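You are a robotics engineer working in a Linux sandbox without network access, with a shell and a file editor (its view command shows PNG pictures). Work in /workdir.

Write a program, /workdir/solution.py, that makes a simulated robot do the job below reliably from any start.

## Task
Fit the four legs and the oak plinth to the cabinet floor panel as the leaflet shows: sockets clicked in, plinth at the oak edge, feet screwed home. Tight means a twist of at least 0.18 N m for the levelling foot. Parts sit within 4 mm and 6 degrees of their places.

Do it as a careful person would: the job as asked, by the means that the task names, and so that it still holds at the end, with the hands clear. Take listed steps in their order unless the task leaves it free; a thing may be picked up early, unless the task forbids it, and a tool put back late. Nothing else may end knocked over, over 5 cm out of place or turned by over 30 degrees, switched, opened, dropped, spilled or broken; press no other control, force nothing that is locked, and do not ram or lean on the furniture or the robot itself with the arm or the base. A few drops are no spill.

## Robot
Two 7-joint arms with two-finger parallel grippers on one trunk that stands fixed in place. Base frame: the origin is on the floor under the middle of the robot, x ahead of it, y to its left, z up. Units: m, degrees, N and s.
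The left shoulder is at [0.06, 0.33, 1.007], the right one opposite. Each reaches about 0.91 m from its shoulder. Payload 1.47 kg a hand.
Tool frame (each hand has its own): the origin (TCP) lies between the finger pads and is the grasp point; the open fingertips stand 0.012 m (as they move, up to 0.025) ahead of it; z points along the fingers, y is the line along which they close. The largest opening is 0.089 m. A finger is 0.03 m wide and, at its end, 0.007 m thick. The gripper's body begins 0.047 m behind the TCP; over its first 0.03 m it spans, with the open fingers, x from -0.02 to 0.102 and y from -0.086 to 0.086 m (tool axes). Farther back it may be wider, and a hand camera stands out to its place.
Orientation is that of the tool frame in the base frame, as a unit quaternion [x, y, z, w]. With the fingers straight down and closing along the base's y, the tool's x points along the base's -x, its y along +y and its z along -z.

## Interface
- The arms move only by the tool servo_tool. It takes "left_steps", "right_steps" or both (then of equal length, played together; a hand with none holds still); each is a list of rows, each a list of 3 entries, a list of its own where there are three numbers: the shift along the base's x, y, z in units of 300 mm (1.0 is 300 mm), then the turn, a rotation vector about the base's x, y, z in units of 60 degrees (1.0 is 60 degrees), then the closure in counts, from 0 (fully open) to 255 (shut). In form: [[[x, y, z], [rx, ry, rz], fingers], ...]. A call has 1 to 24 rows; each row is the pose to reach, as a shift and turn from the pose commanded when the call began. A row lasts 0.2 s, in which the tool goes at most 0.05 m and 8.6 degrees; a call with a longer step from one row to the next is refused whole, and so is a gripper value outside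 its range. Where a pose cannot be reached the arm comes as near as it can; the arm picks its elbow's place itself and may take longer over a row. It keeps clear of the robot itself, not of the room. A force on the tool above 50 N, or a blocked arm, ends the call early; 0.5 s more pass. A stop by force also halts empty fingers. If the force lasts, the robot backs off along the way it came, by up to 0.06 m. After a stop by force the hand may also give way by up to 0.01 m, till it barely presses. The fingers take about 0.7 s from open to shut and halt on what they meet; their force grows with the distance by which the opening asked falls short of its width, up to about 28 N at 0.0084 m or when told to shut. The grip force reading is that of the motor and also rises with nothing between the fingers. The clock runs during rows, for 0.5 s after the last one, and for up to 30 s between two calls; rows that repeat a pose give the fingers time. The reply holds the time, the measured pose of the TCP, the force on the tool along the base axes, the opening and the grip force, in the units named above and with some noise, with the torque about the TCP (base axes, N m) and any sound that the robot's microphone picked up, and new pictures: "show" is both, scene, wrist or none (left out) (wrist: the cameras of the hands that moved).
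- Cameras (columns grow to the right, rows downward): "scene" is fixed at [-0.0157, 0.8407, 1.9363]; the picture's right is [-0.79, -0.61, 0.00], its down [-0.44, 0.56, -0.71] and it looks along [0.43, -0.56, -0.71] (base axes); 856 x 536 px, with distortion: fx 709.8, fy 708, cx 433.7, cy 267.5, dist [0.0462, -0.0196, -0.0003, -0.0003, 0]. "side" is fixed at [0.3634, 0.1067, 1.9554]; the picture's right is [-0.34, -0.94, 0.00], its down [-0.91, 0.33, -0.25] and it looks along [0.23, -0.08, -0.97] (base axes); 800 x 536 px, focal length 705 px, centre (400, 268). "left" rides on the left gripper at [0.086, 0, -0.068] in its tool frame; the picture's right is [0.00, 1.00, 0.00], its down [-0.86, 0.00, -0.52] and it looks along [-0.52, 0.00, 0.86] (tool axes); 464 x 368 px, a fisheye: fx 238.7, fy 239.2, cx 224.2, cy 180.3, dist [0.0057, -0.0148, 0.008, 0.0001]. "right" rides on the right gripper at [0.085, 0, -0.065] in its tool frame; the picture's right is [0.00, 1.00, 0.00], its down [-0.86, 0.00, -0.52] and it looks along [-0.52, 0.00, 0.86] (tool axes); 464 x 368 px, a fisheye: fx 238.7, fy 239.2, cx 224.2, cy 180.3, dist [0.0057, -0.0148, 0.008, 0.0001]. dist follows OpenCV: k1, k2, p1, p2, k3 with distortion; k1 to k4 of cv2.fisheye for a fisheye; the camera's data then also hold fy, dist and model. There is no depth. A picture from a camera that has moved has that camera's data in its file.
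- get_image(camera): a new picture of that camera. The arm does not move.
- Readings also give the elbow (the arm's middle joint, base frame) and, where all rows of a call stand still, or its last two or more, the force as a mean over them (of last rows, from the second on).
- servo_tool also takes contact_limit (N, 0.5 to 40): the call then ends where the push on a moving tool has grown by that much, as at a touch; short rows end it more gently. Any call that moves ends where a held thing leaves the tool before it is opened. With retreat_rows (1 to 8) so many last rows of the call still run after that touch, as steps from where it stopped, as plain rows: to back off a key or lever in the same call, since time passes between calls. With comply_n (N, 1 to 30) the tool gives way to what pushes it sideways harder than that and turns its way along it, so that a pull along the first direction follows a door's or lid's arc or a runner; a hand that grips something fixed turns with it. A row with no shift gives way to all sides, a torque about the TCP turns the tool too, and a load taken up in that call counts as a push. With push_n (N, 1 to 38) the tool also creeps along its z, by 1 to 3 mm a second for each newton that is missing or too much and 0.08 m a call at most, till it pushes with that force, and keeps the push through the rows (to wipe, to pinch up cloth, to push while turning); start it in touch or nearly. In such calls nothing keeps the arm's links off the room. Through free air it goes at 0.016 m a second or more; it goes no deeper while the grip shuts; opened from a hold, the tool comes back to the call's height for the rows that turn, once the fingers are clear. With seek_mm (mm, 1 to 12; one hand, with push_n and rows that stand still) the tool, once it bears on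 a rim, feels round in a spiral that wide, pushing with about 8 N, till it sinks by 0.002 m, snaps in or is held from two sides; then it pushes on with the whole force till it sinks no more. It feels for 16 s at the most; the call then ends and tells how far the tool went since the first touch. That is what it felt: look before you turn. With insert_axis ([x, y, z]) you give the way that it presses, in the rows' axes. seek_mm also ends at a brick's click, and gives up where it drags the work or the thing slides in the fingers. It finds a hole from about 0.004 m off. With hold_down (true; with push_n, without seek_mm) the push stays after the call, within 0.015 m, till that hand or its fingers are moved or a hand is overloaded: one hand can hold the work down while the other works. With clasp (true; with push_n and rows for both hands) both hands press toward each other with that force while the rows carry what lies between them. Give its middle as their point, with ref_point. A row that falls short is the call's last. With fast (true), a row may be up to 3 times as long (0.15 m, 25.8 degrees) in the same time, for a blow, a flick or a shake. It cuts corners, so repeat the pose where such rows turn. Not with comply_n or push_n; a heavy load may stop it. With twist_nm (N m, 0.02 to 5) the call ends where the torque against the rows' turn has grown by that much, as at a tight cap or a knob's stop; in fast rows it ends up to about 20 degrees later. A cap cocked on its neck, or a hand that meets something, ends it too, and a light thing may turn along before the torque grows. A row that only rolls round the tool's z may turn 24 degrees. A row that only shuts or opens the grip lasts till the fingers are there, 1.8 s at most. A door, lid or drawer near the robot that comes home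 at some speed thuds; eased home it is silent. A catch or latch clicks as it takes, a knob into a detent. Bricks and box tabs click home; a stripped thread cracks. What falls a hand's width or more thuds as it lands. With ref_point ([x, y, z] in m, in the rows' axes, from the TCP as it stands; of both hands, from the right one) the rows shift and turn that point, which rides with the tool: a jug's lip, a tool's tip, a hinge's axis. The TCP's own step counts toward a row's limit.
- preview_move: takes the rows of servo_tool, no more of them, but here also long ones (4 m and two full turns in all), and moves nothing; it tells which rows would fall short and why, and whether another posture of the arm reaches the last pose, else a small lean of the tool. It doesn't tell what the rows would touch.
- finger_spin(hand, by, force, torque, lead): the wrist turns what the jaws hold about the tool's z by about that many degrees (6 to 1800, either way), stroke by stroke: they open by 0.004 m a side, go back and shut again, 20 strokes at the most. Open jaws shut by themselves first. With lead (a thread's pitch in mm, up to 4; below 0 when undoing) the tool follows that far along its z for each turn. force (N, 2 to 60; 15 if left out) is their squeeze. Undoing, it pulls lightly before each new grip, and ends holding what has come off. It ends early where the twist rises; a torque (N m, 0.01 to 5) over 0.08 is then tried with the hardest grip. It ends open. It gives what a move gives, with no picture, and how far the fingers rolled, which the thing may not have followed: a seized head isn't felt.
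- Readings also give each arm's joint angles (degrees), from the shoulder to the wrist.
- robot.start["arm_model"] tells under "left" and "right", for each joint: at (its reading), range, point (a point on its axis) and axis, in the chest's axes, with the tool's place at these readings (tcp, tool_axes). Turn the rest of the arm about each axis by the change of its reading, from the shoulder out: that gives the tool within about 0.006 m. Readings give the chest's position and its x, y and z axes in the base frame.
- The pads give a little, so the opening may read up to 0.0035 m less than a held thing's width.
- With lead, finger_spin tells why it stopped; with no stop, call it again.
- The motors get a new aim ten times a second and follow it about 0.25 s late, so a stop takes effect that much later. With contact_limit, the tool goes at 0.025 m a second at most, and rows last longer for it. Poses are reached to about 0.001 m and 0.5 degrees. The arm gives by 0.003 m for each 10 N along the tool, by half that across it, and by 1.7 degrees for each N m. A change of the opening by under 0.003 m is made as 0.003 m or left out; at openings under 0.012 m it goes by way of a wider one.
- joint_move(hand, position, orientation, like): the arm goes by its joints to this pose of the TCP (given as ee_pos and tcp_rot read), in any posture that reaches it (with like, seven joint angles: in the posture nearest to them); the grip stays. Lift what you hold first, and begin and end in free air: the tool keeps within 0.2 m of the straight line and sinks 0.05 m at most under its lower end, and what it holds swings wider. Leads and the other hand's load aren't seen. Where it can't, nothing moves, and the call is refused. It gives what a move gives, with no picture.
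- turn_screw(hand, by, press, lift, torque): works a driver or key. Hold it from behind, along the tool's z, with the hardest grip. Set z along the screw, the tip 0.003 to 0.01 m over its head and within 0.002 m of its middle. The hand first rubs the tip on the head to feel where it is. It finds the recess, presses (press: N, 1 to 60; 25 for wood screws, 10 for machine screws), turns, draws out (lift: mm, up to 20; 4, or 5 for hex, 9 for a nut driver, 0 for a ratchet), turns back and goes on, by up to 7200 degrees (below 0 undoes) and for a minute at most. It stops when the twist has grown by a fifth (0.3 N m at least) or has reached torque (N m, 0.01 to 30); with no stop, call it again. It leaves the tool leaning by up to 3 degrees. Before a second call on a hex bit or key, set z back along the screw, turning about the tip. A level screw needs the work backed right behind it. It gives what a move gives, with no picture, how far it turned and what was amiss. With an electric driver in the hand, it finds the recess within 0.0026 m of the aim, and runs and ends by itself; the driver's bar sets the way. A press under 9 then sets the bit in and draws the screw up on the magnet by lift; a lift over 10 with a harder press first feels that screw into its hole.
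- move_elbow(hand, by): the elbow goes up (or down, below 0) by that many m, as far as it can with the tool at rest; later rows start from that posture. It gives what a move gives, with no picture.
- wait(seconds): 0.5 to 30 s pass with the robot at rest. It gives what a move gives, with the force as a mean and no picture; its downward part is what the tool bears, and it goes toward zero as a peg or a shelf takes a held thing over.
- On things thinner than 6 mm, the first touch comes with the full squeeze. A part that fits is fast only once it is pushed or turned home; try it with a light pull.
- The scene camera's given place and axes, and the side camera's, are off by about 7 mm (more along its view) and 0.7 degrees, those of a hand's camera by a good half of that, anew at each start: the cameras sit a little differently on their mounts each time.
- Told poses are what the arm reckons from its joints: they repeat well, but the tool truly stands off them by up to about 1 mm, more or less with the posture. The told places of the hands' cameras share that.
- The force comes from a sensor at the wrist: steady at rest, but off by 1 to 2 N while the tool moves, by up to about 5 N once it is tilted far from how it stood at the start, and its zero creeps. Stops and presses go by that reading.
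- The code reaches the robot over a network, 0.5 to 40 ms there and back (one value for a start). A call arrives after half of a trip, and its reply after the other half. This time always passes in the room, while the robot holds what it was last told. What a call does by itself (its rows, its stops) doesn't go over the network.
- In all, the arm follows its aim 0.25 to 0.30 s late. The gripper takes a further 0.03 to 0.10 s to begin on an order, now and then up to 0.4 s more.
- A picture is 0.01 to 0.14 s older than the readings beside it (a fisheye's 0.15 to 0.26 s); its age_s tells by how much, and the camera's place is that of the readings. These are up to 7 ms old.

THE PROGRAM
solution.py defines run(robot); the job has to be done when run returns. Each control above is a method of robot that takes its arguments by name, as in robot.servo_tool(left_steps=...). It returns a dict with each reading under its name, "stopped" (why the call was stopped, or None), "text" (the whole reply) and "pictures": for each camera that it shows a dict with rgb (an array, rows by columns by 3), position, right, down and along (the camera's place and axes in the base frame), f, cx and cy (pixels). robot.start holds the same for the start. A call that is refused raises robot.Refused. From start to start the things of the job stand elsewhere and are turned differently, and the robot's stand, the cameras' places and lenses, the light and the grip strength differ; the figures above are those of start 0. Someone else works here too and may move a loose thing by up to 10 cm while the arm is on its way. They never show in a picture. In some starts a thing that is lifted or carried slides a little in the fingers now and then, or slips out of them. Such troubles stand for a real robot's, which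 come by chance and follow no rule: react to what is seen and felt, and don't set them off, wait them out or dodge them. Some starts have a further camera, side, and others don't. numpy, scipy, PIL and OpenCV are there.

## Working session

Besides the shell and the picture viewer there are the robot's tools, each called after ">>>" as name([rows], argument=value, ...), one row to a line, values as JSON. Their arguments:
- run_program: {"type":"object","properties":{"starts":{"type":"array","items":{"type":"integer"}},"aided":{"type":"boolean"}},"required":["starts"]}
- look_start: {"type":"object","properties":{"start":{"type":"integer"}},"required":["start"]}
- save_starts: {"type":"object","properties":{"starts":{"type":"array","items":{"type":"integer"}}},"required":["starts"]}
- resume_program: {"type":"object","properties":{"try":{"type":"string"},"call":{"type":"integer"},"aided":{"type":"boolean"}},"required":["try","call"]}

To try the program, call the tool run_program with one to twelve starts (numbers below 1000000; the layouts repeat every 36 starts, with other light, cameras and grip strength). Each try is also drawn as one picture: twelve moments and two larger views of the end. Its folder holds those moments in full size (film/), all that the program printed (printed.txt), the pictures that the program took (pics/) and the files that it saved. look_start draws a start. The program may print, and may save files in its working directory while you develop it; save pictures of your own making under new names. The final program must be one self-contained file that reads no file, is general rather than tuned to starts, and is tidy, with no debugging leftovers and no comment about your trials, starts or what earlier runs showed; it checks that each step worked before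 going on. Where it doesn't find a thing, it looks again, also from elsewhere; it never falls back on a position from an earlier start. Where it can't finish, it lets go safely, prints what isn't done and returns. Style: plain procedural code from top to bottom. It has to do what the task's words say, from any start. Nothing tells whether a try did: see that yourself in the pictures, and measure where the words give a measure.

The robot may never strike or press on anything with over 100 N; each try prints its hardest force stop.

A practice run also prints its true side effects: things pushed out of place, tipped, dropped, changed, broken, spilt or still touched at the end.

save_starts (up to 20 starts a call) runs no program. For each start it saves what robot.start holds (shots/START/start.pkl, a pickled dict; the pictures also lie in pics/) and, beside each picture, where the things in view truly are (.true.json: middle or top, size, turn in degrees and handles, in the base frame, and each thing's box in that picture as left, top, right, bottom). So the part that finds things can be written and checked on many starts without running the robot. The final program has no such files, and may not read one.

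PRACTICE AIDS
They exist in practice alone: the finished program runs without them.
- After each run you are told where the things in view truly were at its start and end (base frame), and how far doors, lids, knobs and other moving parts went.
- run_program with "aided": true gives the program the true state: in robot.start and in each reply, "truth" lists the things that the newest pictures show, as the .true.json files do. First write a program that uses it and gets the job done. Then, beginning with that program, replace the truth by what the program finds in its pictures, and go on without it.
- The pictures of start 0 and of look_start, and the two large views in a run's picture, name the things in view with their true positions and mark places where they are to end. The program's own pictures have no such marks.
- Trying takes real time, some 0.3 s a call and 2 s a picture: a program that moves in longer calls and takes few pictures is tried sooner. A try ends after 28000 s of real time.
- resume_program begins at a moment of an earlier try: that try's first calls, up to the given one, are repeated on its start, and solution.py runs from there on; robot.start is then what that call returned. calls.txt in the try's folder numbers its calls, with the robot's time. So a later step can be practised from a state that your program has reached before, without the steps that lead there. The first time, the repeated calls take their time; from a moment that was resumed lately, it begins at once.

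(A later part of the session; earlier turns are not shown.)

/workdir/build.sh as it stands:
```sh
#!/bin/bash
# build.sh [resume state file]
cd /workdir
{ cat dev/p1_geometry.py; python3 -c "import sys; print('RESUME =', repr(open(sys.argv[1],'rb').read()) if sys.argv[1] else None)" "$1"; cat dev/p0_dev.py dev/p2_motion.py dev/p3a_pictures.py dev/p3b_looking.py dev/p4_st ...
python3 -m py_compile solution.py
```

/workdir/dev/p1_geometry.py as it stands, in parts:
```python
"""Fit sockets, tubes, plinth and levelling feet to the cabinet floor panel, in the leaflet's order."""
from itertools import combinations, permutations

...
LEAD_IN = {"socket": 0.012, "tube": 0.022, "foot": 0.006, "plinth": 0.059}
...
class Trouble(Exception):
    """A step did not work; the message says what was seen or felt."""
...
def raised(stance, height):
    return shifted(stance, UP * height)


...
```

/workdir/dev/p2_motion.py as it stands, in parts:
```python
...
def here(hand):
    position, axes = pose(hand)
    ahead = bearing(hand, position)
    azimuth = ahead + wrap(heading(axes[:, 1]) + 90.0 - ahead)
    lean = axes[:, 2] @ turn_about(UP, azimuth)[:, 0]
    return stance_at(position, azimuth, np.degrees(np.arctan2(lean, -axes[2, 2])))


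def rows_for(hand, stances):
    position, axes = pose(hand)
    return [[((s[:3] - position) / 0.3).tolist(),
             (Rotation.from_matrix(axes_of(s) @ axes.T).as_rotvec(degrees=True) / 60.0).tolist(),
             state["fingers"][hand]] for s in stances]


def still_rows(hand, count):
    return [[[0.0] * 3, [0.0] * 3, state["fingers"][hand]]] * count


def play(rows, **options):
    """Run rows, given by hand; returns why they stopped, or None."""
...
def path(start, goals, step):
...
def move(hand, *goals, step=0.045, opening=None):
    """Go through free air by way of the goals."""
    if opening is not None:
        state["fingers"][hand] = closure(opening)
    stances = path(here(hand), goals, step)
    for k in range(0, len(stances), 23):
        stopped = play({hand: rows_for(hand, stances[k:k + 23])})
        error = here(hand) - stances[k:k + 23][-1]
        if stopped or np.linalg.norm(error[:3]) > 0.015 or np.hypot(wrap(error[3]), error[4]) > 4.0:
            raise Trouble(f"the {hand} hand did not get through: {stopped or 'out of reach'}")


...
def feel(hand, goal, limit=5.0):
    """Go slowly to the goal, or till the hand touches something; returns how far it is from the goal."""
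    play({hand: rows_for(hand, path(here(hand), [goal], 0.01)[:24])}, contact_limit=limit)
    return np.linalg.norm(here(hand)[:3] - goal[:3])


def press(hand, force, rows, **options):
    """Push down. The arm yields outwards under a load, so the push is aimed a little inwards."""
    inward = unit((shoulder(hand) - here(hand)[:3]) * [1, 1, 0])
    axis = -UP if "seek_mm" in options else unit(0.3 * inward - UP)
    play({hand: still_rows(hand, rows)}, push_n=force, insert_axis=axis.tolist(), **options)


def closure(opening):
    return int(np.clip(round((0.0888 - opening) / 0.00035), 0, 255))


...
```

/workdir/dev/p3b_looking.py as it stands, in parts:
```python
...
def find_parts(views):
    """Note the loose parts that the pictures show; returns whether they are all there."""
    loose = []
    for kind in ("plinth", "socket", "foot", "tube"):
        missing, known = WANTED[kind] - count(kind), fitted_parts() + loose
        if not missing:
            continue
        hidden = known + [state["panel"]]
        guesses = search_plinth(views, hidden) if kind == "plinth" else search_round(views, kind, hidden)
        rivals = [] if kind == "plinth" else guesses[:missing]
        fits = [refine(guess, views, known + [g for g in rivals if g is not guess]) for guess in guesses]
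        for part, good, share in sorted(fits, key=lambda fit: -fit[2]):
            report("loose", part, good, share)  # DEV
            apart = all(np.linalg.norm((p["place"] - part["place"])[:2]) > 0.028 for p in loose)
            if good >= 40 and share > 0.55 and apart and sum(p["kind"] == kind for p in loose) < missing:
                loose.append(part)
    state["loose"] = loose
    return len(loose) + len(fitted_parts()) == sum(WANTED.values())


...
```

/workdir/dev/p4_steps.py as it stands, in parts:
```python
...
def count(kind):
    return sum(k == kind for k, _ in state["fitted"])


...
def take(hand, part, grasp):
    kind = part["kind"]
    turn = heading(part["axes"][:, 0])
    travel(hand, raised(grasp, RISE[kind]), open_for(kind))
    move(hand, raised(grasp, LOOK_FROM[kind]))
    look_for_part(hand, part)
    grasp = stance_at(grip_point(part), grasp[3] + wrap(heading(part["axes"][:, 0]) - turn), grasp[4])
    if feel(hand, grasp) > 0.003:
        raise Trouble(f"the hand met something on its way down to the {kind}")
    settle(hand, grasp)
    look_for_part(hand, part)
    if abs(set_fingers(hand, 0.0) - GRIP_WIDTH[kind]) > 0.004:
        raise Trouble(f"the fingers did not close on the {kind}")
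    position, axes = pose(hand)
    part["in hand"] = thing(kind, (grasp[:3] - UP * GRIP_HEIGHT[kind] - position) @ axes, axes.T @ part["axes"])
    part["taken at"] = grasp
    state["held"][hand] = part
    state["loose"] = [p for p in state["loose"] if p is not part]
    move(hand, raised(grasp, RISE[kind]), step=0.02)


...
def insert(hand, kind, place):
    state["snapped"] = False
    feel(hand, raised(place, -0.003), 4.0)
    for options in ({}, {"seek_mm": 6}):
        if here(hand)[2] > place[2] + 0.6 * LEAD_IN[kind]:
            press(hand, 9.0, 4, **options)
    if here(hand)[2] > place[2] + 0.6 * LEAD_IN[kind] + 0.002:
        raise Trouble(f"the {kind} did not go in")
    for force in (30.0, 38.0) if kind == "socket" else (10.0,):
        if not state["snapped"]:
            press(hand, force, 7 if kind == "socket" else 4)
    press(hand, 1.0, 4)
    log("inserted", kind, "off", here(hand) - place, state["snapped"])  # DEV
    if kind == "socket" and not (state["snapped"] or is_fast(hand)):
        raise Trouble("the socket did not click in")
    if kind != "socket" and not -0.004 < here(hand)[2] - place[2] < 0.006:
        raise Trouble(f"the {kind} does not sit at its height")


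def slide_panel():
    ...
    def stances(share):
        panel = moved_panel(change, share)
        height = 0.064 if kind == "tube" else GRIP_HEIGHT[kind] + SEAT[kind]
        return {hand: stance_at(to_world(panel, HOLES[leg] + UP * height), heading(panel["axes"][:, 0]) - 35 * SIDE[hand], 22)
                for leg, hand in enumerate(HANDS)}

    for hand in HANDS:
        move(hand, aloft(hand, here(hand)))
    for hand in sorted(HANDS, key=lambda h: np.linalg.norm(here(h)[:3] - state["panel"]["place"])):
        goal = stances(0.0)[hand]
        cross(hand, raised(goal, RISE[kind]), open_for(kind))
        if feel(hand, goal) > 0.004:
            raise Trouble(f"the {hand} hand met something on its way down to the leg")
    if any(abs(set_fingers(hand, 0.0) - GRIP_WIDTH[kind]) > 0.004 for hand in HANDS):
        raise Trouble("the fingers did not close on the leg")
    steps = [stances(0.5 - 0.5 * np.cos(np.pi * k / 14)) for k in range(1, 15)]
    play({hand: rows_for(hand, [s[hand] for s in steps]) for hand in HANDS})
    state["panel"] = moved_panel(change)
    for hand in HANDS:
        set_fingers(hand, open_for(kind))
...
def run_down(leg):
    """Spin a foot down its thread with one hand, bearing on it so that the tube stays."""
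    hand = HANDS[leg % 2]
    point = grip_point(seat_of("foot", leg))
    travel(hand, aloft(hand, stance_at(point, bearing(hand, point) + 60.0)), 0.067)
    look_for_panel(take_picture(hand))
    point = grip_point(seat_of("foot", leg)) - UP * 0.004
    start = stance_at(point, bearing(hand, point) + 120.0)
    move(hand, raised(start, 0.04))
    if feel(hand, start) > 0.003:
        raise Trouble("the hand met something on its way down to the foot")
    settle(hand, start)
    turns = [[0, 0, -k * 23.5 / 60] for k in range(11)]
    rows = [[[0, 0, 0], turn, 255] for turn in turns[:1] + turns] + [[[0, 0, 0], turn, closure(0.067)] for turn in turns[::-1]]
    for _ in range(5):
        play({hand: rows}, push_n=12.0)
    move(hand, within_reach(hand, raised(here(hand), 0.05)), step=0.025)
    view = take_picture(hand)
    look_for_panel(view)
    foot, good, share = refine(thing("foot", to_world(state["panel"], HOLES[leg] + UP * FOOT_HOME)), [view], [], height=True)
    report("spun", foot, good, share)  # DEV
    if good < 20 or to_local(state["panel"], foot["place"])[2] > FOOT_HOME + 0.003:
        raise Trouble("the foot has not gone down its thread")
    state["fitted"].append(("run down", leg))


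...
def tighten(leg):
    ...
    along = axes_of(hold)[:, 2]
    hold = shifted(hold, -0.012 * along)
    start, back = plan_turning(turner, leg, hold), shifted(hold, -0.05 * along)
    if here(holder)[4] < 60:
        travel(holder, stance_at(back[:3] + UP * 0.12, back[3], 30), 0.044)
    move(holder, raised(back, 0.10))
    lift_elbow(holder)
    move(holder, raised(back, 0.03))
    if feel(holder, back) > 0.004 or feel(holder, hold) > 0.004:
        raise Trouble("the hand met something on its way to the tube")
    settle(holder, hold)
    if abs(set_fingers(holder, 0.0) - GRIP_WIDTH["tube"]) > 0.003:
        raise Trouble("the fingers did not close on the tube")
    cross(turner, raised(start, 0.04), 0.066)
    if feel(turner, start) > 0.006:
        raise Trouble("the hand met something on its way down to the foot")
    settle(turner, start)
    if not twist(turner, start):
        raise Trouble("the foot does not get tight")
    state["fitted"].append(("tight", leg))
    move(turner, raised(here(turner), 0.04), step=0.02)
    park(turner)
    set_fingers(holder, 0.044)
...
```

```bash
cd /workdir && cp -r dev dev_bak_017 && python3 - <<'EOF'
import re
def sub(path, a, b, n=1):
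    s=open(path).read()
    assert s.count(a)>=1, (path, a)
    if n==1: assert s.count(a)==1, (path, a, s.count(a))
    open(path,'w').write(s.replace(a,b))
m='dev/p2_motion.py'
sub(m, "return int(np.clip(round((0.0888 - opening) / 0.00035), 0, 255))", "return int(np.clip(round(255 * (1 - opening / 0.0888)), 0, 255))")
sub(m, """        stopped = play({hand: rows_for(hand, stances[k:k + 23])})
        error = here(hand) - stances[k:k + 23][-1]
""", """        end = stances[k:k + 23][-1]
        stopped = play({hand: rows_for(hand, stances[k:k + 23])})
        if not stopped and np.linalg.norm(here(hand)[:3] - end[:3]) > 0.003:
            stopped = play({hand: still_rows(hand, 1)})
        error = here(hand) - end
""")
sub(m, '''    """Go slowly to the goal, or till the hand touches something; returns how far it is from the goal."""
    play({hand: rows_for(hand, path(here(hand), [goal], 0.01)[:24])}, contact_limit=limit)
    return np.linalg.norm(here(hand)[:3] - goal[:3])
''', '''    """Go slowly to the goal; returns whether a touch stopped the hand short of it."""
    stopped = play({hand: rows_for(hand, path(here(hand), [goal], 0.01)[:24])}, contact_limit=limit)
    return np.linalg.norm(here(hand)[:3] - goal[:3]) > (0.003 if stopped else 0.010)
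''')
s='dev/p4_steps.py'
sub(s, "if feel(hand, grasp) > 0.003:", "if feel(hand, grasp):")
sub(s, "if feel(hand, goal) > 0.004:", "if feel(hand, goal):")
sub(s, "if feel(hand, start) > 0.003:", "if feel(hand, start):")
sub(s, "if feel(holder, back) > 0.004 or feel(holder, hold) > 0.004:", "if feel(holder, back) or feel(holder, hold):")
sub(s, "if feel(turner, start) > 0.006:", "if feel(turner, start):")
sub(s, """    feel(hand, raised(place, -0.003), 4.0)
    for options in ({}, {"seek_mm": 6}):
        if here(hand)[2] > place[2] + 0.6 * LEAD_IN[kind]:
            press(hand, 9.0, 4, **options)
    if here(hand)[2] > place[2] + 0.6 * LEAD_IN[kind] + 0.002:
""", """    entered = place[2] + min(0.6 * LEAD_IN[kind], 0.015)
    for limit in (4.0, 6.0):
        if here(hand)[2] > entered:
            feel(hand, raised(place, -0.003), limit)
    if here(hand)[2] > entered:
        press(hand, 9.0, 4, seek_mm=6)
    if here(hand)[2] > entered + 0.002:
""")
sub(s, """    if kind != "socket" and not -0.004 < here(hand)[2] - place[2] < 0.006:
        raise Trouble(f"the {kind} does not sit at its height")
""", """    if kind != "socket" and here(hand)[2] < place[2] - 0.004:
        raise Trouble(f"the {kind} has missed its seat")
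""")
l='dev/p3b_looking.py'
sub(l, "if good >= 40 and share > 0.55 and apart", "if good >= 40 and share > (0.42 if kind == \"plinth\" else 0.75) and apart")
sub('dev/p1_geometry.py', "from itertools import combinations, permutations", "from itertools import permutations")
EOF
./build.sh && echo ok; cat tmp/vis.py
```

```text
ok
import sys,pickle,time,types,json,glob,os
os.chdir('/workdir')
for f in ('p1_geometry','p2_motion','p3a_pictures','p3b_looking','p4_steps'): exec(compile(open('dev/%s.py'%f).read(),f,'exec'))
np.set_printoptions(precision=4,suppress=True,linewidth=200)
ST=pickle.load(open('shots/0/start.pkl','rb'))
NAMES = {"leg socket": "socket", "leg tube": "tube", "levelling foot": "foot"}
HALF = {"socket": 0.020, "tube": 0.0465, "foot": 0.017}
def reset():
    state.clear(); state.update({'robot':types.SimpleNamespace(start=ST),'last':ST,'hand points':{},'fitted':[],'fixtures':{},'loose':[],'white':{},'mount':dict.fromkeys(HANDS,np.zeros(6))})
def loadview(f):
    p=pickle.load(open(f,'rb')); p['file']=f
    p['tool']=(np.array(p['tcp']),Rotation.from_quat(p['quat']).as_matrix()); p['opening']=p['width']
    if 'load' not in p:
        p['load']=None; part=p['world']['held'][p['hand']]
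        if part:
            p['load']=thing(part['kind'],p['tool'][0]-UP*GRIP_HEIGHT[part['kind']],turn_about(UP,heading(p['tool'][1][:,1])+180))
    return p
def true_things(views):
    out=[]
    for v in views:
        for t in v['truth']:
            c=np.array(t['centre'])
            if 'panel' in t['name']: it=thing('panel',c+UP*.009,turn_about(UP,wrap(2*(t['yaw']+90))/2))
            elif t['name'] in NAMES: it=thing(NAMES[t['name']],c-UP*HALF[NAMES[t['name']]])
            elif 'plinth' in t['name']:
                ax=turn_about(UP,t['yaw']+90); it=thing('plinth',c-UP*.04-0.028*ax[:,0],ax)
            else: continue
            if not any(o['kind']==it['kind'] and np.linalg.norm(o['place']-it['place'])<.01 for o in out): out.append(it)
    return out
def err(it,T):
    c=[t for t in T if t['kind']==it['kind']]
    if not c: return np.full(4,999.)
    t=min(c,key=lambda t:np.linalg.norm(t['place']-it['place']))
    return np.r_[1000*(it['place']-t['place']),wrap(heading(it['axes'][:,0])-heading(t['axes'][:,0]))]
def fmt(e): return '['+' '.join('%5.1f'%x for x in e)+']'
def overlay(view,items,others,k=3,reach=3.0,mask=True):
    im=cv2.resize((255*(view['rgb']/255.)**0.7).astype(np.uint8),None,fx=k,fy=k,interpolation=cv2.INTER_CUBIC)
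    for it in items:
        oth=[o for o in others if o is not it and o['kind']!='panel']
        pts,n,px,ok=find_edges(view,it,oth,reach)
        for u,w,o in zip(project(view,to_world(it,pts)),px,ok):
            cv2.circle(im,tuple(np.round((u+.5)*k-.5).astype(int).tolist()),1,(255,0,0) if o else (0,0,255),-1)
            if o: cv2.circle(im,tuple(np.round((w+.5)*k-.5).astype(int).tolist()),1,(0,255,0),-1)
    if mask:
        m=cv2.resize(cover(view,[]),im.shape[1::-1],interpolation=cv2.INTER_NEAREST); im[(m>0)&(cv2.erode(m,np.ones((3,3)))==0)]=(255,255,0)
    return im
def save(f,im): cv2.imwrite('/workdir/tmp/'+f,im[...,::-1])
def startup(d,quiet=False):
    reset(); V=[loadview(f) for f in sorted(glob.glob(d+'/v_*.pkl'))]
    n=max(i for i,v in enumerate(V) if v['tag']=='cal')+1; S=[v for v in V[:n] if v['tag']=='survey']; T=true_things(V[:n]); t0=time.time()
    for v in (S[1:3] if len(S)==4 else []): pass
    for h in HANDS: state['white'][h]=whitest([v for v in S if v['hand']==h])
    p=search_panel(S,1.007-np.arange(0.15,0.36,0.02)); e0=err(p,T); t1=time.time()
    p,g,sh=refine(p,S,[],(10.,6.,4.,3.),True); e1=err(p,T); state['panel']=p; t2=time.time()
    q=fit_mounts(V[:n])
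    for v in V: v.pop('own',None)
    if not quiet: print(d[-12:],fmt(e0),fmt(e1),g,'%.2f'%sh,fmt(err(state['panel'],T)),'%.2f'%q,*[fmt(np.r_[1000*m[:3],np.degrees(m[3:])]) for m in state['mount'].values()],'%.1f %.1f %.1f'%(t1-t0,t2-t1,time.time()-t2))
    return V,n,S,T
```

>>> run_program(starts=[100,102,104,105,106,107,108,109], aided=true)

```text
start 100: the program ran to its end; ended at 860 s after 471 calls; force stops 0; side effects: none; picture: runs/018_start100/film.png
truly, at the start (base frame, m): cabinet floor panel middle [0.729, -0.067, 0.749], turned -104.0 degrees; leg tube middle [0.608, 0.154, 0.787], turned -103.0 degrees; leg tube middle [0.549, 0.181, 0.787], turned -113.0 degrees; leg tube middle [0.548, 0.291, 0.787], turned -107.0 degrees; leg tube middle [0.6, 0.337, 0.787], turned -101.0 degrees; oak plinth middle [0.715, -0.419, 0.788], turned 0.0 degrees; leg socket middle [0.682, 0.283, 0.766], turned -90.0 degrees; levelling foot middle [0.572, -0.309, 0.757], turned -91.0 degrees; leg socket middle [0.682, 0.197, 0.766], turned -90.0 degrees; levelling foot middle [0.652, -0.318, 0.757], turned -78.0 degrees; leg socket middle [0.768, 0.283, 0.766], turned -90.0 degrees; levelling foot middle [0.741, -0.315, 0.757], turned -64.0 degrees; leg socket middle [0.768, 0.197, 0.766], turned -90.0 degrees; levelling foot middle [0.893, -0.29, 0.757], turned -95.0 degrees
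truly, at the end (base frame, m): cabinet floor panel middle [0.632, -0.016, 0.749], turned -90.0 degrees; leg tube middle [0.696, -0.111, 0.811], turned 159.0 degrees; leg tube middle [0.571, -0.11, 0.811], turned 155.0 degrees; leg tube middle [0.572, 0.079, 0.811], turned 156.0 degrees; leg tube middle [0.696, 0.08, 0.811], turned -153.0 degrees; oak plinth middle [0.557, -0.016, 0.798], turned -90.0 degrees; leg socket middle [0.572, 0.08, 0.766], turned -99.0 degrees; levelling foot middle [0.696, -0.111, 0.86], turned -158.0 degrees; leg socket middle [0.695, -0.111, 0.766], turned -154.0 degrees; levelling foot middle [0.571, -0.11, 0.86], turned -139.0 degrees; leg socket middle [0.571, -0.11, 0.766], turned -113.0 degrees; levelling foot middle [0.572, 0.079, 0.86], turned -118.0 degrees; leg socket middle [0.696, 0.079, 0.766], turned -58.0 degrees; levelling foot middle [0.696, 0.08, 0.86], turned -173.0 degrees
the plinth slipped out of the right hand; looking again
All four legs and the plinth are fitted.

start 102: the program ran to its end; ended at 885 s after 478 calls; force stops 0; side effects: none; picture: runs/018_start102/film.png
truly, at the start (base frame, m): cabinet floor panel middle [0.733, -0.074, 0.749], turned -105.0 degrees; leg tube middle [0.58, 0.137, 0.787], turned -81.0 degrees; leg tube middle [0.571, 0.204, 0.787], turned -94.0 degrees; leg tube middle [0.652, 0.349, 0.787], turned -86.0 degrees; leg tube middle [0.553, 0.294, 0.787], turned -113.0 degrees; oak plinth middle [0.715, -0.419, 0.788], turned 0.0 degrees; leg socket middle [0.682, 0.283, 0.766], turned -90.0 degrees; levelling foot middle [0.58, -0.298, 0.757], turned -96.0 degrees; leg socket middle [0.682, 0.197, 0.766], turned -90.0 degrees; levelling foot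 middle [0.664, -0.321, 0.757], turned -79.0 degrees; leg socket middle [0.768, 0.283, 0.766], turned -90.0 degrees; levelling foot middle [0.754, -0.322, 0.757], turned -106.0 degrees; leg socket middle [0.768, 0.197, 0.766], turned -90.0 degrees; levelling foot middle [0.868, -0.34, 0.757], turned -97.0 degrees
truly, at the end (base frame, m): cabinet floor panel middle [0.63, -0.015, 0.749], turned -89.0 degrees; leg tube middle [0.571, -0.111, 0.811], turned 178.0 degrees; leg tube middle [0.695, -0.109, 0.811], turned 155.0 degrees; leg tube middle [0.568, 0.078, 0.811], turned 173.0 degrees; leg tube middle [0.692, 0.081, 0.811], turned 154.0 degrees; oak plinth middle [0.554, -0.017, 0.798], turned -89.0 degrees; leg socket middle [0.692, 0.081, 0.766], turned -173.0 degrees; levelling foot middle [0.695, -0.109, 0.86], turned -171.0 degrees; leg socket middle [0.695, -0.109, 0.766], turned -121.0 degrees; levelling foot middle [0.571, -0.111, 0.86], turned -139.0 degrees; leg socket middle [0.568, 0.079, 0.766], turned -96.0 degrees; levelling foot middle [0.568, 0.078, 0.86], turned -160.0 degrees; leg socket middle [0.571, -0.111, 0.766], turned -103.0 degrees; levelling foot middle [0.692, 0.081, 0.86], turned -162.0 degrees
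the fingers did not close on the tube; looking again
All four legs and the plinth are fitted.

start 104: the program ran to its end; ended at 524 s after 352 calls; force stops 0; side effects: none; picture: runs/018_start104/film.png
truly, at the start (base frame, m): cabinet floor panel middle [0.699, -0.081, 0.749], turned -78.0 degrees; leg tube middle [0.567, 0.161, 0.787], turned -84.0 degrees; leg tube middle [0.567, 0.226, 0.787], turned -83.0 degrees; leg tube middle [0.558, 0.297, 0.787], turned -111.0 degrees; leg tube middle [0.615, 0.388, 0.787], turned -58.0 degrees; oak plinth middle [0.715, -0.419, 0.788], turned 0.0 degrees; leg socket middle [0.682, 0.283, 0.766], turned -90.0 degrees; levelling foot middle [0.583, -0.336, 0.757], turned -98.0 degrees; leg socket middle [0.682, 0.197, 0.766], turned -90.0 degrees; levelling foot middle [0.664, -0.309, 0.757], turned -77.0 degrees; leg socket middle [0.768, 0.283, 0.766], turned -90.0 degrees; levelling foot middle [0.757, -0.326, 0.757], turned -93.0 degrees; leg socket middle [0.768, 0.197, 0.766], turned -90.0 degrees; levelling foot middle [0.895, -0.304, 0.757], turned -99.0 degrees
truly, at the end (base frame, m): cabinet floor panel middle [0.633, -0.016, 0.749], turned -89.0 degrees; leg tube middle [0.698, -0.11, 0.811], turned -121.0 degrees; leg tube middle [0.573, -0.111, 0.811], turned -139.0 degrees; leg tube middle [0.571, 0.079, 0.811], turned -117.0 degrees; leg tube middle [0.696, 0.079, 0.811], turned -100.0 degrees; oak plinth middle [0.557, -0.017, 0.798], turned -89.0 degrees; leg socket middle [0.572, 0.079, 0.766], turned -131.0 degrees; levelling foot middle [0.547, -0.355, 0.757], turned 11.0 degrees; leg socket middle [0.698, -0.11, 0.766], turned -148.0 degrees; levelling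 foot middle [0.841, -0.332, 0.763], turned -89.0 degrees; leg socket middle [0.574, -0.111, 0.766], turned -139.0 degrees; levelling foot middle [0.715, -0.391, 0.763], turned 162.0 degrees; leg socket middle [0.696, 0.08, 0.766], turned -115.0 degrees; levelling foot middle [0.895, -0.304, 0.757], turned -99.0 degrees
the foot slipped out of the right hand; looking again
the foot slipped out of the right hand; looking again
the foot slipped out of the right hand; looking again
Not done: 4 x foot, 4 x tight

start 105: the program ran to its end; ended at 828 s after 447 calls; force stops 0; side effects: none; picture: runs/018_start105/film.png
truly, at the start (base frame, m): cabinet floor panel middle [0.72, -0.079, 0.749], turned -88.0 degrees; leg tube middle [0.721, 0.111, 0.787], turned -117.0 degrees; leg tube middle [0.585, 0.123, 0.787], turned -55.0 degrees; leg tube middle [0.586, 0.26, 0.787], turned -110.0 degrees; leg tube middle [0.711, 0.362, 0.787], turned -82.0 degrees; oak plinth middle [0.715, -0.419, 0.788], turned 0.0 degrees; leg socket middle [0.682, 0.283, 0.766], turned -90.0 degrees; levelling foot middle [0.578, -0.332, 0.757], turned -88.0 degrees; leg socket middle [0.682, 0.197, 0.766], turned -90.0 degrees; levelling foot middle [0.674, -0.309, 0.757], turned -85.0 degrees; leg socket middle [0.768, 0.283, 0.766], turned -90.0 degrees; levelling foot middle [0.751, -0.298, 0.757], turned -86.0 degrees; leg socket middle [0.768, 0.197, 0.766], turned -90.0 degrees; levelling foot middle [0.831, -0.337, 0.757], turned -76.0 degrees
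truly, at the end (base frame, m): cabinet floor panel middle [0.631, -0.016, 0.749], turned -90.0 degrees; leg tube middle [0.696, 0.078, 0.811], turned 145.0 degrees; leg tube middle [0.571, -0.11, 0.811], turned -168.0 degrees; leg tube middle [0.695, -0.112, 0.811], turned 137.0 degrees; leg tube middle [0.572, 0.079, 0.811], turned 160.0 degrees; oak plinth middle [0.557, -0.016, 0.798], turned -90.0 degrees; leg socket middle [0.572, 0.079, 0.766], turned -136.0 degrees; levelling foot middle [0.572, 0.079, 0.86], turned -128.0 degrees; leg socket middle [0.695, -0.112, 0.766], turned -111.0 degrees; levelling foot middle [0.571, -0.11, 0.86], turned -148.0 degrees; leg socket middle [0.571, -0.111, 0.766], turned -118.0 degrees; levelling foot middle [0.695, -0.112, 0.86], turned -145.0 degrees; leg socket middle [0.696, 0.078, 0.766], turned -95.0 degrees; levelling foot middle [0.696, 0.078, 0.86], turned -124.0 degrees
All four legs and the plinth are fitted.

start 106: the program ran to its end; ended at 829 s after 455 calls; force stops 0; side effects: none; picture: runs/018_start106/film.png
truly, at the start (base frame, m): cabinet floor panel middle [0.709, -0.075, 0.749], turned -91.0 degrees; leg tube middle [0.614, 0.112, 0.787], turned -107.0 degrees; leg tube middle [0.59, 0.177, 0.787], turned -113.0 degrees; leg tube middle [0.56, 0.303, 0.787], turned -90.0 degrees; leg tube middle [0.653, 0.365, 0.787], turned -87.0 degrees; oak plinth middle [0.715, -0.419, 0.788], turned 0.0 degrees; leg socket middle [0.682, 0.283, 0.766], turned -90.0 degrees; levelling foot middle [0.578, -0.305, 0.757], turned -64.0 degrees; leg socket middle [0.682, 0.197, 0.766], turned -90.0 degrees; levelling foot middle [0.677, -0.271, 0.757], turned -92.0 degrees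; leg socket middle [0.768, 0.283, 0.766], turned -90.0 degrees; levelling foot middle [0.752, -0.325, 0.757], turned -82.0 degrees; leg socket middle [0.768, 0.197, 0.766], turned -90.0 degrees; levelling foot middle [0.834, -0.293, 0.757], turned -84.0 degrees
truly, at the end (base frame, m): cabinet floor panel middle [0.631, -0.015, 0.749], turned -90.0 degrees; leg tube middle [0.695, -0.111, 0.811], turned 114.0 degrees; leg tube middle [0.571, -0.111, 0.811], turned 131.0 degrees; leg tube middle [0.572, 0.079, 0.811], turned 152.0 degrees; leg tube middle [0.696, 0.079, 0.811], turned -177.0 degrees; oak plinth middle [0.557, -0.017, 0.798], turned -90.0 degrees; leg socket middle [0.572, 0.08, 0.766], turned -103.0 degrees; levelling foot middle [0.571, -0.111, 0.86], turned -125.0 degrees; leg socket middle [0.695, -0.111, 0.766], turned -149.0 degrees; levelling foot middle [0.695, -0.111, 0.86], turned -174.0 degrees; leg socket middle [0.571, -0.11, 0.766], turned -127.0 degrees; levelling foot middle [0.572, 0.079, 0.86], turned -136.0 degrees; leg socket middle [0.696, 0.079, 0.766], turned -103.0 degrees; levelling foot middle [0.696, 0.079, 0.86], turned -145.0 degrees
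All four legs and the plinth are fitted.

start 107: the program ran to its end; ended at 883 s after 491 calls; force stops 0; side effects: none; picture: runs/018_start107/film.png
truly, at the start (base frame, m): cabinet floor panel middle [0.698, -0.09, 0.749], turned -85.0 degrees; leg tube middle [0.563, 0.124, 0.787], turned -91.0 degrees; leg tube middle [0.56, 0.231, 0.787], turned -113.0 degrees; leg tube middle [0.571, 0.179, 0.787], turned -82.0 degrees; leg tube middle [0.615, 0.347, 0.787], turned -100.0 degrees; oak plinth middle [0.715, -0.419, 0.788], turned 0.0 degrees; leg socket middle [0.682, 0.283, 0.766], turned -90.0 degrees; levelling foot middle [0.593, -0.327, 0.757], turned -96.0 degrees; leg socket middle [0.682, 0.197, 0.766], turned -90.0 degrees; levelling foot middle [0.677, -0.308, 0.757], turned -94.0 degrees; leg socket middle [0.768, 0.283, 0.766], turned -90.0 degrees; levelling foot middle [0.752, -0.3, 0.757], turned -90.0 degrees; leg socket middle [0.768, 0.197, 0.766], turned -90.0 degrees; levelling foot middle [0.869, -0.299, 0.757], turned -97.0 degrees
truly, at the end (base frame, m): cabinet floor panel middle [0.631, -0.015, 0.749], turned -91.0 degrees; leg tube middle [0.57, -0.11, 0.811], turned 128.0 degrees; leg tube middle [0.696, 0.079, 0.811], turned 124.0 degrees; leg tube middle [0.694, -0.111, 0.811], turned 112.0 degrees; leg tube middle [0.572, 0.081, 0.811], turned 131.0 degrees; oak plinth middle [0.556, -0.015, 0.798], turned -91.0 degrees; leg socket middle [0.572, 0.08, 0.766], turned -124.0 degrees; levelling foot middle [0.57, -0.11, 0.86], turned -169.0 degrees; leg socket middle [0.694, -0.111, 0.766], turned -154.0 degrees; levelling foot middle [0.572, 0.081, 0.86], turned -150.0 degrees; leg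 socket middle [0.696, 0.079, 0.766], turned -118.0 degrees; levelling foot middle [0.694, -0.111, 0.86], turned -161.0 degrees; leg socket middle [0.57, -0.11, 0.766], turned -126.0 degrees; levelling foot middle [0.696, 0.079, 0.86], turned -151.0 degrees
the plinth slipped out of the right hand; looking again
the foot is not seen where it was; looking again
All four legs and the plinth are fitted.

start 108: the program ran to its end; ended at 797 s after 451 calls; force stops 0; side effects: none; picture: runs/018_start108/film.png
truly, at the start (base frame, m): cabinet floor panel middle [0.721, -0.051, 0.749], turned -90.0 degrees; leg tube middle [0.552, 0.027, 0.787], turned -110.0 degrees; leg tube middle [0.584, 0.162, 0.787], turned -93.0 degrees; leg tube middle [0.601, 0.239, 0.787], turned -71.0 degrees; leg tube middle [0.726, 0.404, 0.787], turned -104.0 degrees; oak plinth middle [0.715, -0.419, 0.788], turned 0.0 degrees; leg socket middle [0.682, 0.283, 0.766], turned -90.0 degrees; levelling foot middle [0.589, -0.277, 0.757], turned -69.0 degrees; leg socket middle [0.682, 0.197, 0.766], turned -90.0 degrees; levelling foot middle [0.673, -0.27, 0.757], turned -103.0 degrees; leg socket middle [0.768, 0.283, 0.766], turned -90.0 degrees; levelling foot middle [0.766, -0.262, 0.757], turned -87.0 degrees; leg socket middle [0.768, 0.197, 0.766], turned -90.0 degrees; levelling foot middle [0.874, -0.288, 0.757], turned -106.0 degrees
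truly, at the end (base frame, m): cabinet floor panel middle [0.631, -0.015, 0.749], turned -91.0 degrees; leg tube middle [0.57, -0.109, 0.811], turned 145.0 degrees; leg tube middle [0.694, -0.111, 0.811], turned 143.0 degrees; leg tube middle [0.572, 0.08, 0.811], turned -141.0 degrees; leg tube middle [0.696, 0.08, 0.811], turned 135.0 degrees; oak plinth middle [0.557, -0.014, 0.798], turned -91.0 degrees; leg socket middle [0.572, 0.081, 0.766], turned -114.0 degrees; levelling foot middle [0.694, -0.111, 0.86], turned -148.0 degrees; leg socket middle [0.694, -0.111, 0.766], turned -137.0 degrees; levelling foot middle [0.57, -0.109, 0.86], turned -170.0 degrees; leg socket middle [0.696, 0.079, 0.766], turned -109.0 degrees; levelling foot middle [0.572, 0.08, 0.86], turned -138.0 degrees; leg socket middle [0.57, -0.109, 0.766], turned -118.0 degrees; levelling foot middle [0.696, 0.08, 0.86], turned -167.0 degrees
All four legs and the plinth are fitted.

start 109: the program ran to its end; ended at 841 s after 453 calls; force stops 0; side effects: none; picture: runs/018_start109/film.png
truly, at the start (base frame, m): cabinet floor panel middle [0.663, -0.058, 0.749], turned -88.0 degrees; leg tube middle [0.583, 0.151, 0.787], turned -110.0 degrees; leg tube middle [0.545, 0.224, 0.787], turned -98.0 degrees; leg tube middle [0.587, 0.288, 0.787], turned -75.0 degrees; leg tube middle [0.669, 0.374, 0.787], turned -106.0 degrees; oak plinth middle [0.715, -0.419, 0.788], turned 0.0 degrees; leg socket middle [0.682, 0.283, 0.766], turned -90.0 degrees; levelling foot middle [0.593, -0.287, 0.757], turned -89.0 degrees; leg socket middle [0.682, 0.197, 0.766], turned -90.0 degrees; levelling foot middle [0.672, -0.263, 0.757], turned -116.0 degrees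; leg socket middle [0.768, 0.283, 0.766], turned -90.0 degrees; levelling foot middle [0.756, -0.289, 0.757], turned -93.0 degrees; leg socket middle [0.768, 0.197, 0.766], turned -90.0 degrees; levelling foot middle [0.834, -0.293, 0.757], turned -104.0 degrees
truly, at the end (base frame, m): cabinet floor panel middle [0.631, -0.015, 0.749], turned -90.0 degrees; leg tube middle [0.695, -0.11, 0.811], turned 128.0 degrees; leg tube middle [0.694, 0.081, 0.811], turned 153.0 degrees; leg tube middle [0.57, 0.08, 0.811], turned 174.0 degrees; leg tube middle [0.572, -0.11, 0.811], turned 129.0 degrees; oak plinth middle [0.556, -0.015, 0.798], turned -90.0 degrees; leg socket middle [0.57, 0.08, 0.766], turned -106.0 degrees; levelling foot middle [0.695, -0.11, 0.86], turned -169.0 degrees; leg socket middle [0.695, -0.109, 0.766], turned -177.0 degrees; levelling foot middle [0.57, 0.08, 0.86], turned -169.0 degrees; leg socket middle [0.571, -0.11, 0.766], turned -131.0 degrees; levelling foot middle [0.572, -0.11, 0.86], turned -156.0 degrees; leg socket middle [0.694, 0.081, 0.766], turned -105.0 degrees; levelling foot middle [0.694, 0.081, 0.86], turned -168.0 degrees
All four legs and the plinth are fitted.
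```

```bash
cd /workdir; n=$(grep -n "PLAN foot" runs/018_start104/log.txt | head -1 | cut -d: -f1); tail -n +$n runs/018_start104/log.txt | grep -v "SEEN loose" | cut -c1-260 | grep -vE "picture [0-9]+ (left|right) survey| L n=" | head -90
```

```text
PLAN foot 0 right [ 0.7555 -0.3266  0.7784  0.2804  0.    ] [ 0.5715  0.0782  0.8894 38.5886  0.    ]
  #227 t=356.8 R n=19 [0.7562 -0.3264 0.8394 0.5 -0.1] F [-0.3, 0.4, -0.4] Tz 0.0 w 0.0737 g 0.1    q 14 60 -30 53 27 74 -11
  #228 t=357.6 R n=1 [0.7545 -0.3268 0.8079 0.5 -0.3] F [-0.3, 0.2, -1.0] Tz -0.01 w 0.0737 g 0.0    q 15 61 -29 55 27 70 -11
  #230 picture 39 right part
SEEN part foot [ 0.7561 -0.3271  0.7404] 0.0 51 1.00 err [-0.9 -1.1  0.4] 0.0
  #231 t=360.5 R n=4 [0.7560 -0.3272 0.7779 0.2 0.1] F [-0.1, 0.4, -0.2] Tz 0.0 w 0.0737 g 0.1 cont=5.0   q 15 63 -28 56 28 66 -11
  #233 picture 40 right part
SEEN part foot [ 0.7562 -0.3269  0.7404] 0.0 39 1.00 err [-0.8 -0.9  0.4] 0.0
  #234 t=364.0 R n=1 [0.7562 -0.3272 0.7784 0.2 0.1] F [-0.2, 0.3, 1.9] Tz 0.0 w 0.0537 g 28.0    q 15 63 -28 56 28 66 -11
  #235 t=365.3 R n=3 [0.7560 -0.3266 0.8377 0.2 0.1] F [-0.4, 0.4, 0.0] Tz -0.01 w 0.0537 g 28.1    q 14 59 -29 54 26 72 -10
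  #236 t=366.8 R n=16 [0.7395 -0.3241 0.9595 0.6 -0.1] F [-0.1, 0.5, -0.5] Tz 0.0 w 0.0 g 22.5  STOP row 5 (right hand): the held thing left the tool  q 13 52 -29 45 22 87 -8
TROUBLE the foot slipped out of the right hand
  #237 t=367.7 R n=1 [0.7395 -0.3241 0.9599 0.6 -0.1] F [-0.2, 0.4, -0.1] Tz 0.0 w 0.0141 g 0.1    q 13 52 -29 45 22 87 -8
  #238 t=368.5 R n=1 [0.7395 -0.3241 0.9599 0.6 -0.1] F [-0.1, 0.6, -0.2] Tz 0.0 w 0.0141 g 0.1    q 13 52 -29 45 22 87 -8
  #240 t=371.1 R n=7 [0.5796 -0.4298 1.0070 -10.7 0.2] F [0.0, 0.3, 0.0] Tz -0.01 w 0.0141 g 0.0    q 24 13 -39 98 9 72 -6
TILTED foot [ 0.715 -0.391  0.746] 67
TILTED foot [ 0.715 -0.391  0.746] 67
  #248 t=381.5 R n=7 [0.5901 -0.3903 1.0071 -3.6 32.7] F [0.1, 0.8, -0.3] Tz -0.07 w 0.088 g 0.1    q 28 -10 -35 133 -8 23 3
TILTED foot [ 0.715 -0.391  0.746] 67
  #251 t=384.7 R n=8 [0.5893 -0.1293 1.0065 10.2 22.3] F [0.0, 0.8, -0.2] Tz -0.04 w 0.088 g 0.0    q 38 2 -17 115 -6 41 15
TILTED foot [ 0.715 -0.391  0.746] 67
SEEN panel panel [ 0.6319 -0.0163  0.7584] 0.5 1111 1.00 err [-1.1 -0.3  0.4] -0.5
  #254 t=389.9 R n=9 [0.5806 -0.4303 1.0074 -10.6 -0.1] F [-0.3, 0.5, -0.1] Tz 0.0 w 0.088 g 0.1    q 22 13 -37 97 8 73 -6
TILTED foot [ 0.715 -0.391  0.746] 67
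TILTED foot [ 0.715 -0.391  0.746] 67
  #262 t=400.9 R n=8 [0.6099 -0.5002 1.0068 26.2 29.8] F [0.2, 1.0, -0.8] Tz -0.05 w 0.088 g 0.1    q 10 8 -36 110 37 50 -72
TILTED foot [ 0.715 -0.391  0.746] 67
  #265 t=404.5 R n=10 [0.6399 -0.2493 1.0068 -35.8 33.0] F [-0.3, 0.3, -0.3] Tz -0.03 w 0.088 g 0.2    q 30 7 -15 111 -34 45 71
TILTED foot [ 0.715 -0.391  0.746] 67
SEEN panel panel [ 0.632  -0.0163  0.7584] 0.5 1661 1.00 err [-1.  -0.3  0.4] -0.5
  #268 t=410.2 R n=8 [0.5798 -0.4302 1.0074 -10.9 -0.2] F [-0.1, 0.5, -0.4] Tz 0.0 w 0.088 g 0.1    q 9 11 -22 97 4 72 -3
TILTED foot [ 0.715 -0.391  0.746] 67
TILTED foot [ 0.715 -0.391  0.746] 67
  #276 t=420.6 R n=6 [0.5801 -0.2899 1.0069 2.3 8.1] F [-0.2, 0.3, -0.3] Tz -0.01 w 0.088 g 0.1    q 18 3 -14 110 0 60 2
TILTED foot [ 0.715 -0.391  0.746] 67
  #279 t=423.8 R n=8 [0.6594 -0.0703 1.0074 36.7 40.0] F [0.9, 1.1, -0.5] Tz -0.02 w 0.088 g 0.1    q 25 13 -2 111 29 20 -38
TILTED foot [ 0.715 -0.391  0.746] 67
SEEN panel panel [ 0.632  -0.0163  0.7584] 0.5 2780 1.00 err [-1.  -0.3  0.4] -0.5
CHECKPOINT 9 281
PLAN foot 0 right [ 0.5818 -0.3364  0.7784 -0.6989  0.    ] [ 0.5711  0.0781  0.8894 38.6036  0.    ]
  #282 t=432.1 R n=11 [0.5822 -0.3363 0.8379 -0.8 -0.1] F [-0.1, 0.5, -0.5] Tz -0.01 w 0.0728 g 0.0    q 16 20 -18 115 9 47 -6
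  #283 t=432.8 R n=1 [0.5821 -0.3374 0.8088 -0.7 0.2] F [0.2, 0.6, -0.6] Tz -0.02 w 0.0728 g 0.0    q 18 24 -20 116 11 42 -8
  #285 picture 53 right part
TILTED foot [ 0.715 -0.391  0.746] 67
SEEN part foot [ 0.5819 -0.3371  0.7404] 0.0 49 1.00 err [-1.1 -1.1  0.4] 0.0
  #286 t=435.6 R n=3 [0.5813 -0.3366 0.7784 -0.6 0.0] F [-0.2, 0.4, -0.3] Tz 0.0 w 0.0728 g 0.0 cont=5.0   q 17 27 -18 116 13 39 -9
  #288 picture 54 right part
TILTED foot [ 0.715 -0.391  0.746] 67
SEEN part foot [ 0.5816 -0.3374  0.7404] 0.0 43 1.00 err [-1.4 -1.4  0.4] 0.0
  #289 t=438.2 R n=1 [0.5819 -0.3363 0.7786 -0.6 0.1] F [0.0, 0.4, -0.2] Tz 0.0 w 0.0532 g 28.1    q 17 27 -18 116 13 39 -9
  #290 t=439.4 R n=3 [0.5819 -0.3371 0.8386 -0.6 -0.2] F [0.1, 0.4, -0.8] Tz -0.01 w 0.0532 g 28.0    q 18 20 -20 114 10 47 -7
  #291 t=441.4 R n=16 [0.5782 -0.1803 0.9603 13.9 -0.2] F [0.2, 0.5, -0.4] Tz -0.01 w 0.0 g 22.6  STOP row 8 (right hand): the held thing left the tool ['heard: thud'] q 27 14 -12 101 3 66 0
TROUBLE the foot slipped out of the right hand
  #292 t=442.4 R n=1 [0.5783 -0.1799 0.9603 13.9 -0.2] F [0.1, 0.5, -0.5] Tz -0.01 w 0.0141 g 0.0    q 27 14 -12 101 3 66 0
  #293 t=443.1 R n=1 [0.5782 -0.1799 0.9603 13.9 -0.2] F [0.2, 0.6, -0.4] Tz -0.01 w 0.0141 g 0.0    q 27 14 -12 101 3 66 0
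  #295 t=446.0 R n=8 [0.5796 -0.4306 1.0066 -11.0 0.1] F [0.1, 0.3, -0.3] Tz 0.0 w 0.0141 g 0.1    q 10 11 -24 98 5 72 -3
TILTED foot [ 0.547 -0.355  0.74 ] 180
TILTED foot [ 0.715 -0.391  0.746] 67
TILTED foot [ 0.547 -0.355  0.74 ] 180
TILTED foot [ 0.715 -0.391  0.746] 67
  #303 t=456.6 R n=7 [0.5900 -0.3897 1.0071 -3.1 32.9] F [0.3, 0.9, 0.1] Tz -0.09 w 0.0884 g 0.2    q 14 -9 -20 133 -3 22 -2
TILTED foot [ 0.547 -0.355  0.74 ] 180
TILTED foot [ 0.715 -0.391  0.746] 67
  #306 t=459.8 R n=8 [0.5900 -0.1301 1.0070 10.2 22.0] F [0.3, 0.8, -0.5] Tz -0.04 w 0.0884 g 0.0    q 25 2 -3 115 -6 41 15
TILTED foot [ 0.547 -0.355  0.74 ] 180
TILTED foot [ 0.715 -0.391  0.746] 67
SEEN panel panel [ 0.632  -0.0164  0.7584] 0.5 1106 1.00 err [-1.  -0.4  0.4] -0.5
  #309 t=465.0 R n=9 [0.5794 -0.4303 1.0074 -10.6 0.0] F [0.3, 0.4, -0.3] Tz -0.01 w 0.0884 g 0.0    q 5 11 -18 98 3 72 -3
TILTED foot [ 0.547 -0.355  0.74 ] 180
TILTED foot [ 0.715 -0.391  0.746] 67
TILTED foot [ 0.547 -0.355  0.74 ] 180
TILTED foot [ 0.715 -0.391  0.746] 67
  #317 t=476.0 R n=8 [0.6101 -0.5000 1.0073 26.1 29.9] F [0.6, 0.7, -0.7] Tz -0.02 w 0.0884 g 0.0    q -6 6 -19 111 34 48 -70
TILTED foot [ 0.547 -0.355  0.74 ] 180
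TILTED foot [ 0.715 -0.391  0.746] 67
  #320 t=479.6 R n=10 [0.6395 -0.2503 1.0068 -35.8 33.1] F [-0.1, 0.2, -0.3] Tz -0.02 w 0.0884 g 0.2    q 14 7 1 111 -36 46 73
TILTED foot [ 0.547 -0.355  0.74 ] 180
TILTED foot [ 0.715 -0.391  0.746] 67
SEEN panel panel [ 0.6321 -0.0164  0.7584] 0.5 1661 1.00 err [-0.9 -0.4  0.4] -0.5
  #323 t=485.8 R n=8 [0.5799 -0.4296 1.0069 -11.1 -0.2] F [0.3, 0.4, -0.5] Tz -0.01 w 0.0884 g 0.1    q -4 10 -7 98 1 72 -1
TILTED foot [ 0.547 -0.355  0.74 ] 180
TILTED foot [ 0.715 -0.391  0.746] 67
TILTED foot [ 0.547 -0.355  0.74 ] 180
TILTED foot [ 0.715 -0.391  0.746] 67
  #331 t=496.1 R n=6 [0.5795 -0.2904 1.0068 2.4 7.7] F [0.5, 0.6, -0.5] Tz -0.02 w 0.0884 g 0.0    q 4 3 0 109 0 60 2
TILTED foot [ 0.547 -0.355  0.74 ] 180
TILTED foot [ 0.715 -0.391  0.746] 67
  #334 t=499.3 R n=8 [0.6595 -0.0706 1.0071 36.4 40.0] F [1.3, 1.1, -0.9] Tz 0.0 w 0.0884 g 0.1    q 14 13 10 112 22 18 -33
TILTED foot [ 0.547 -0.355  0.74 ] 180
TILTED foot [ 0.715 -0.391  0.746] 67
```

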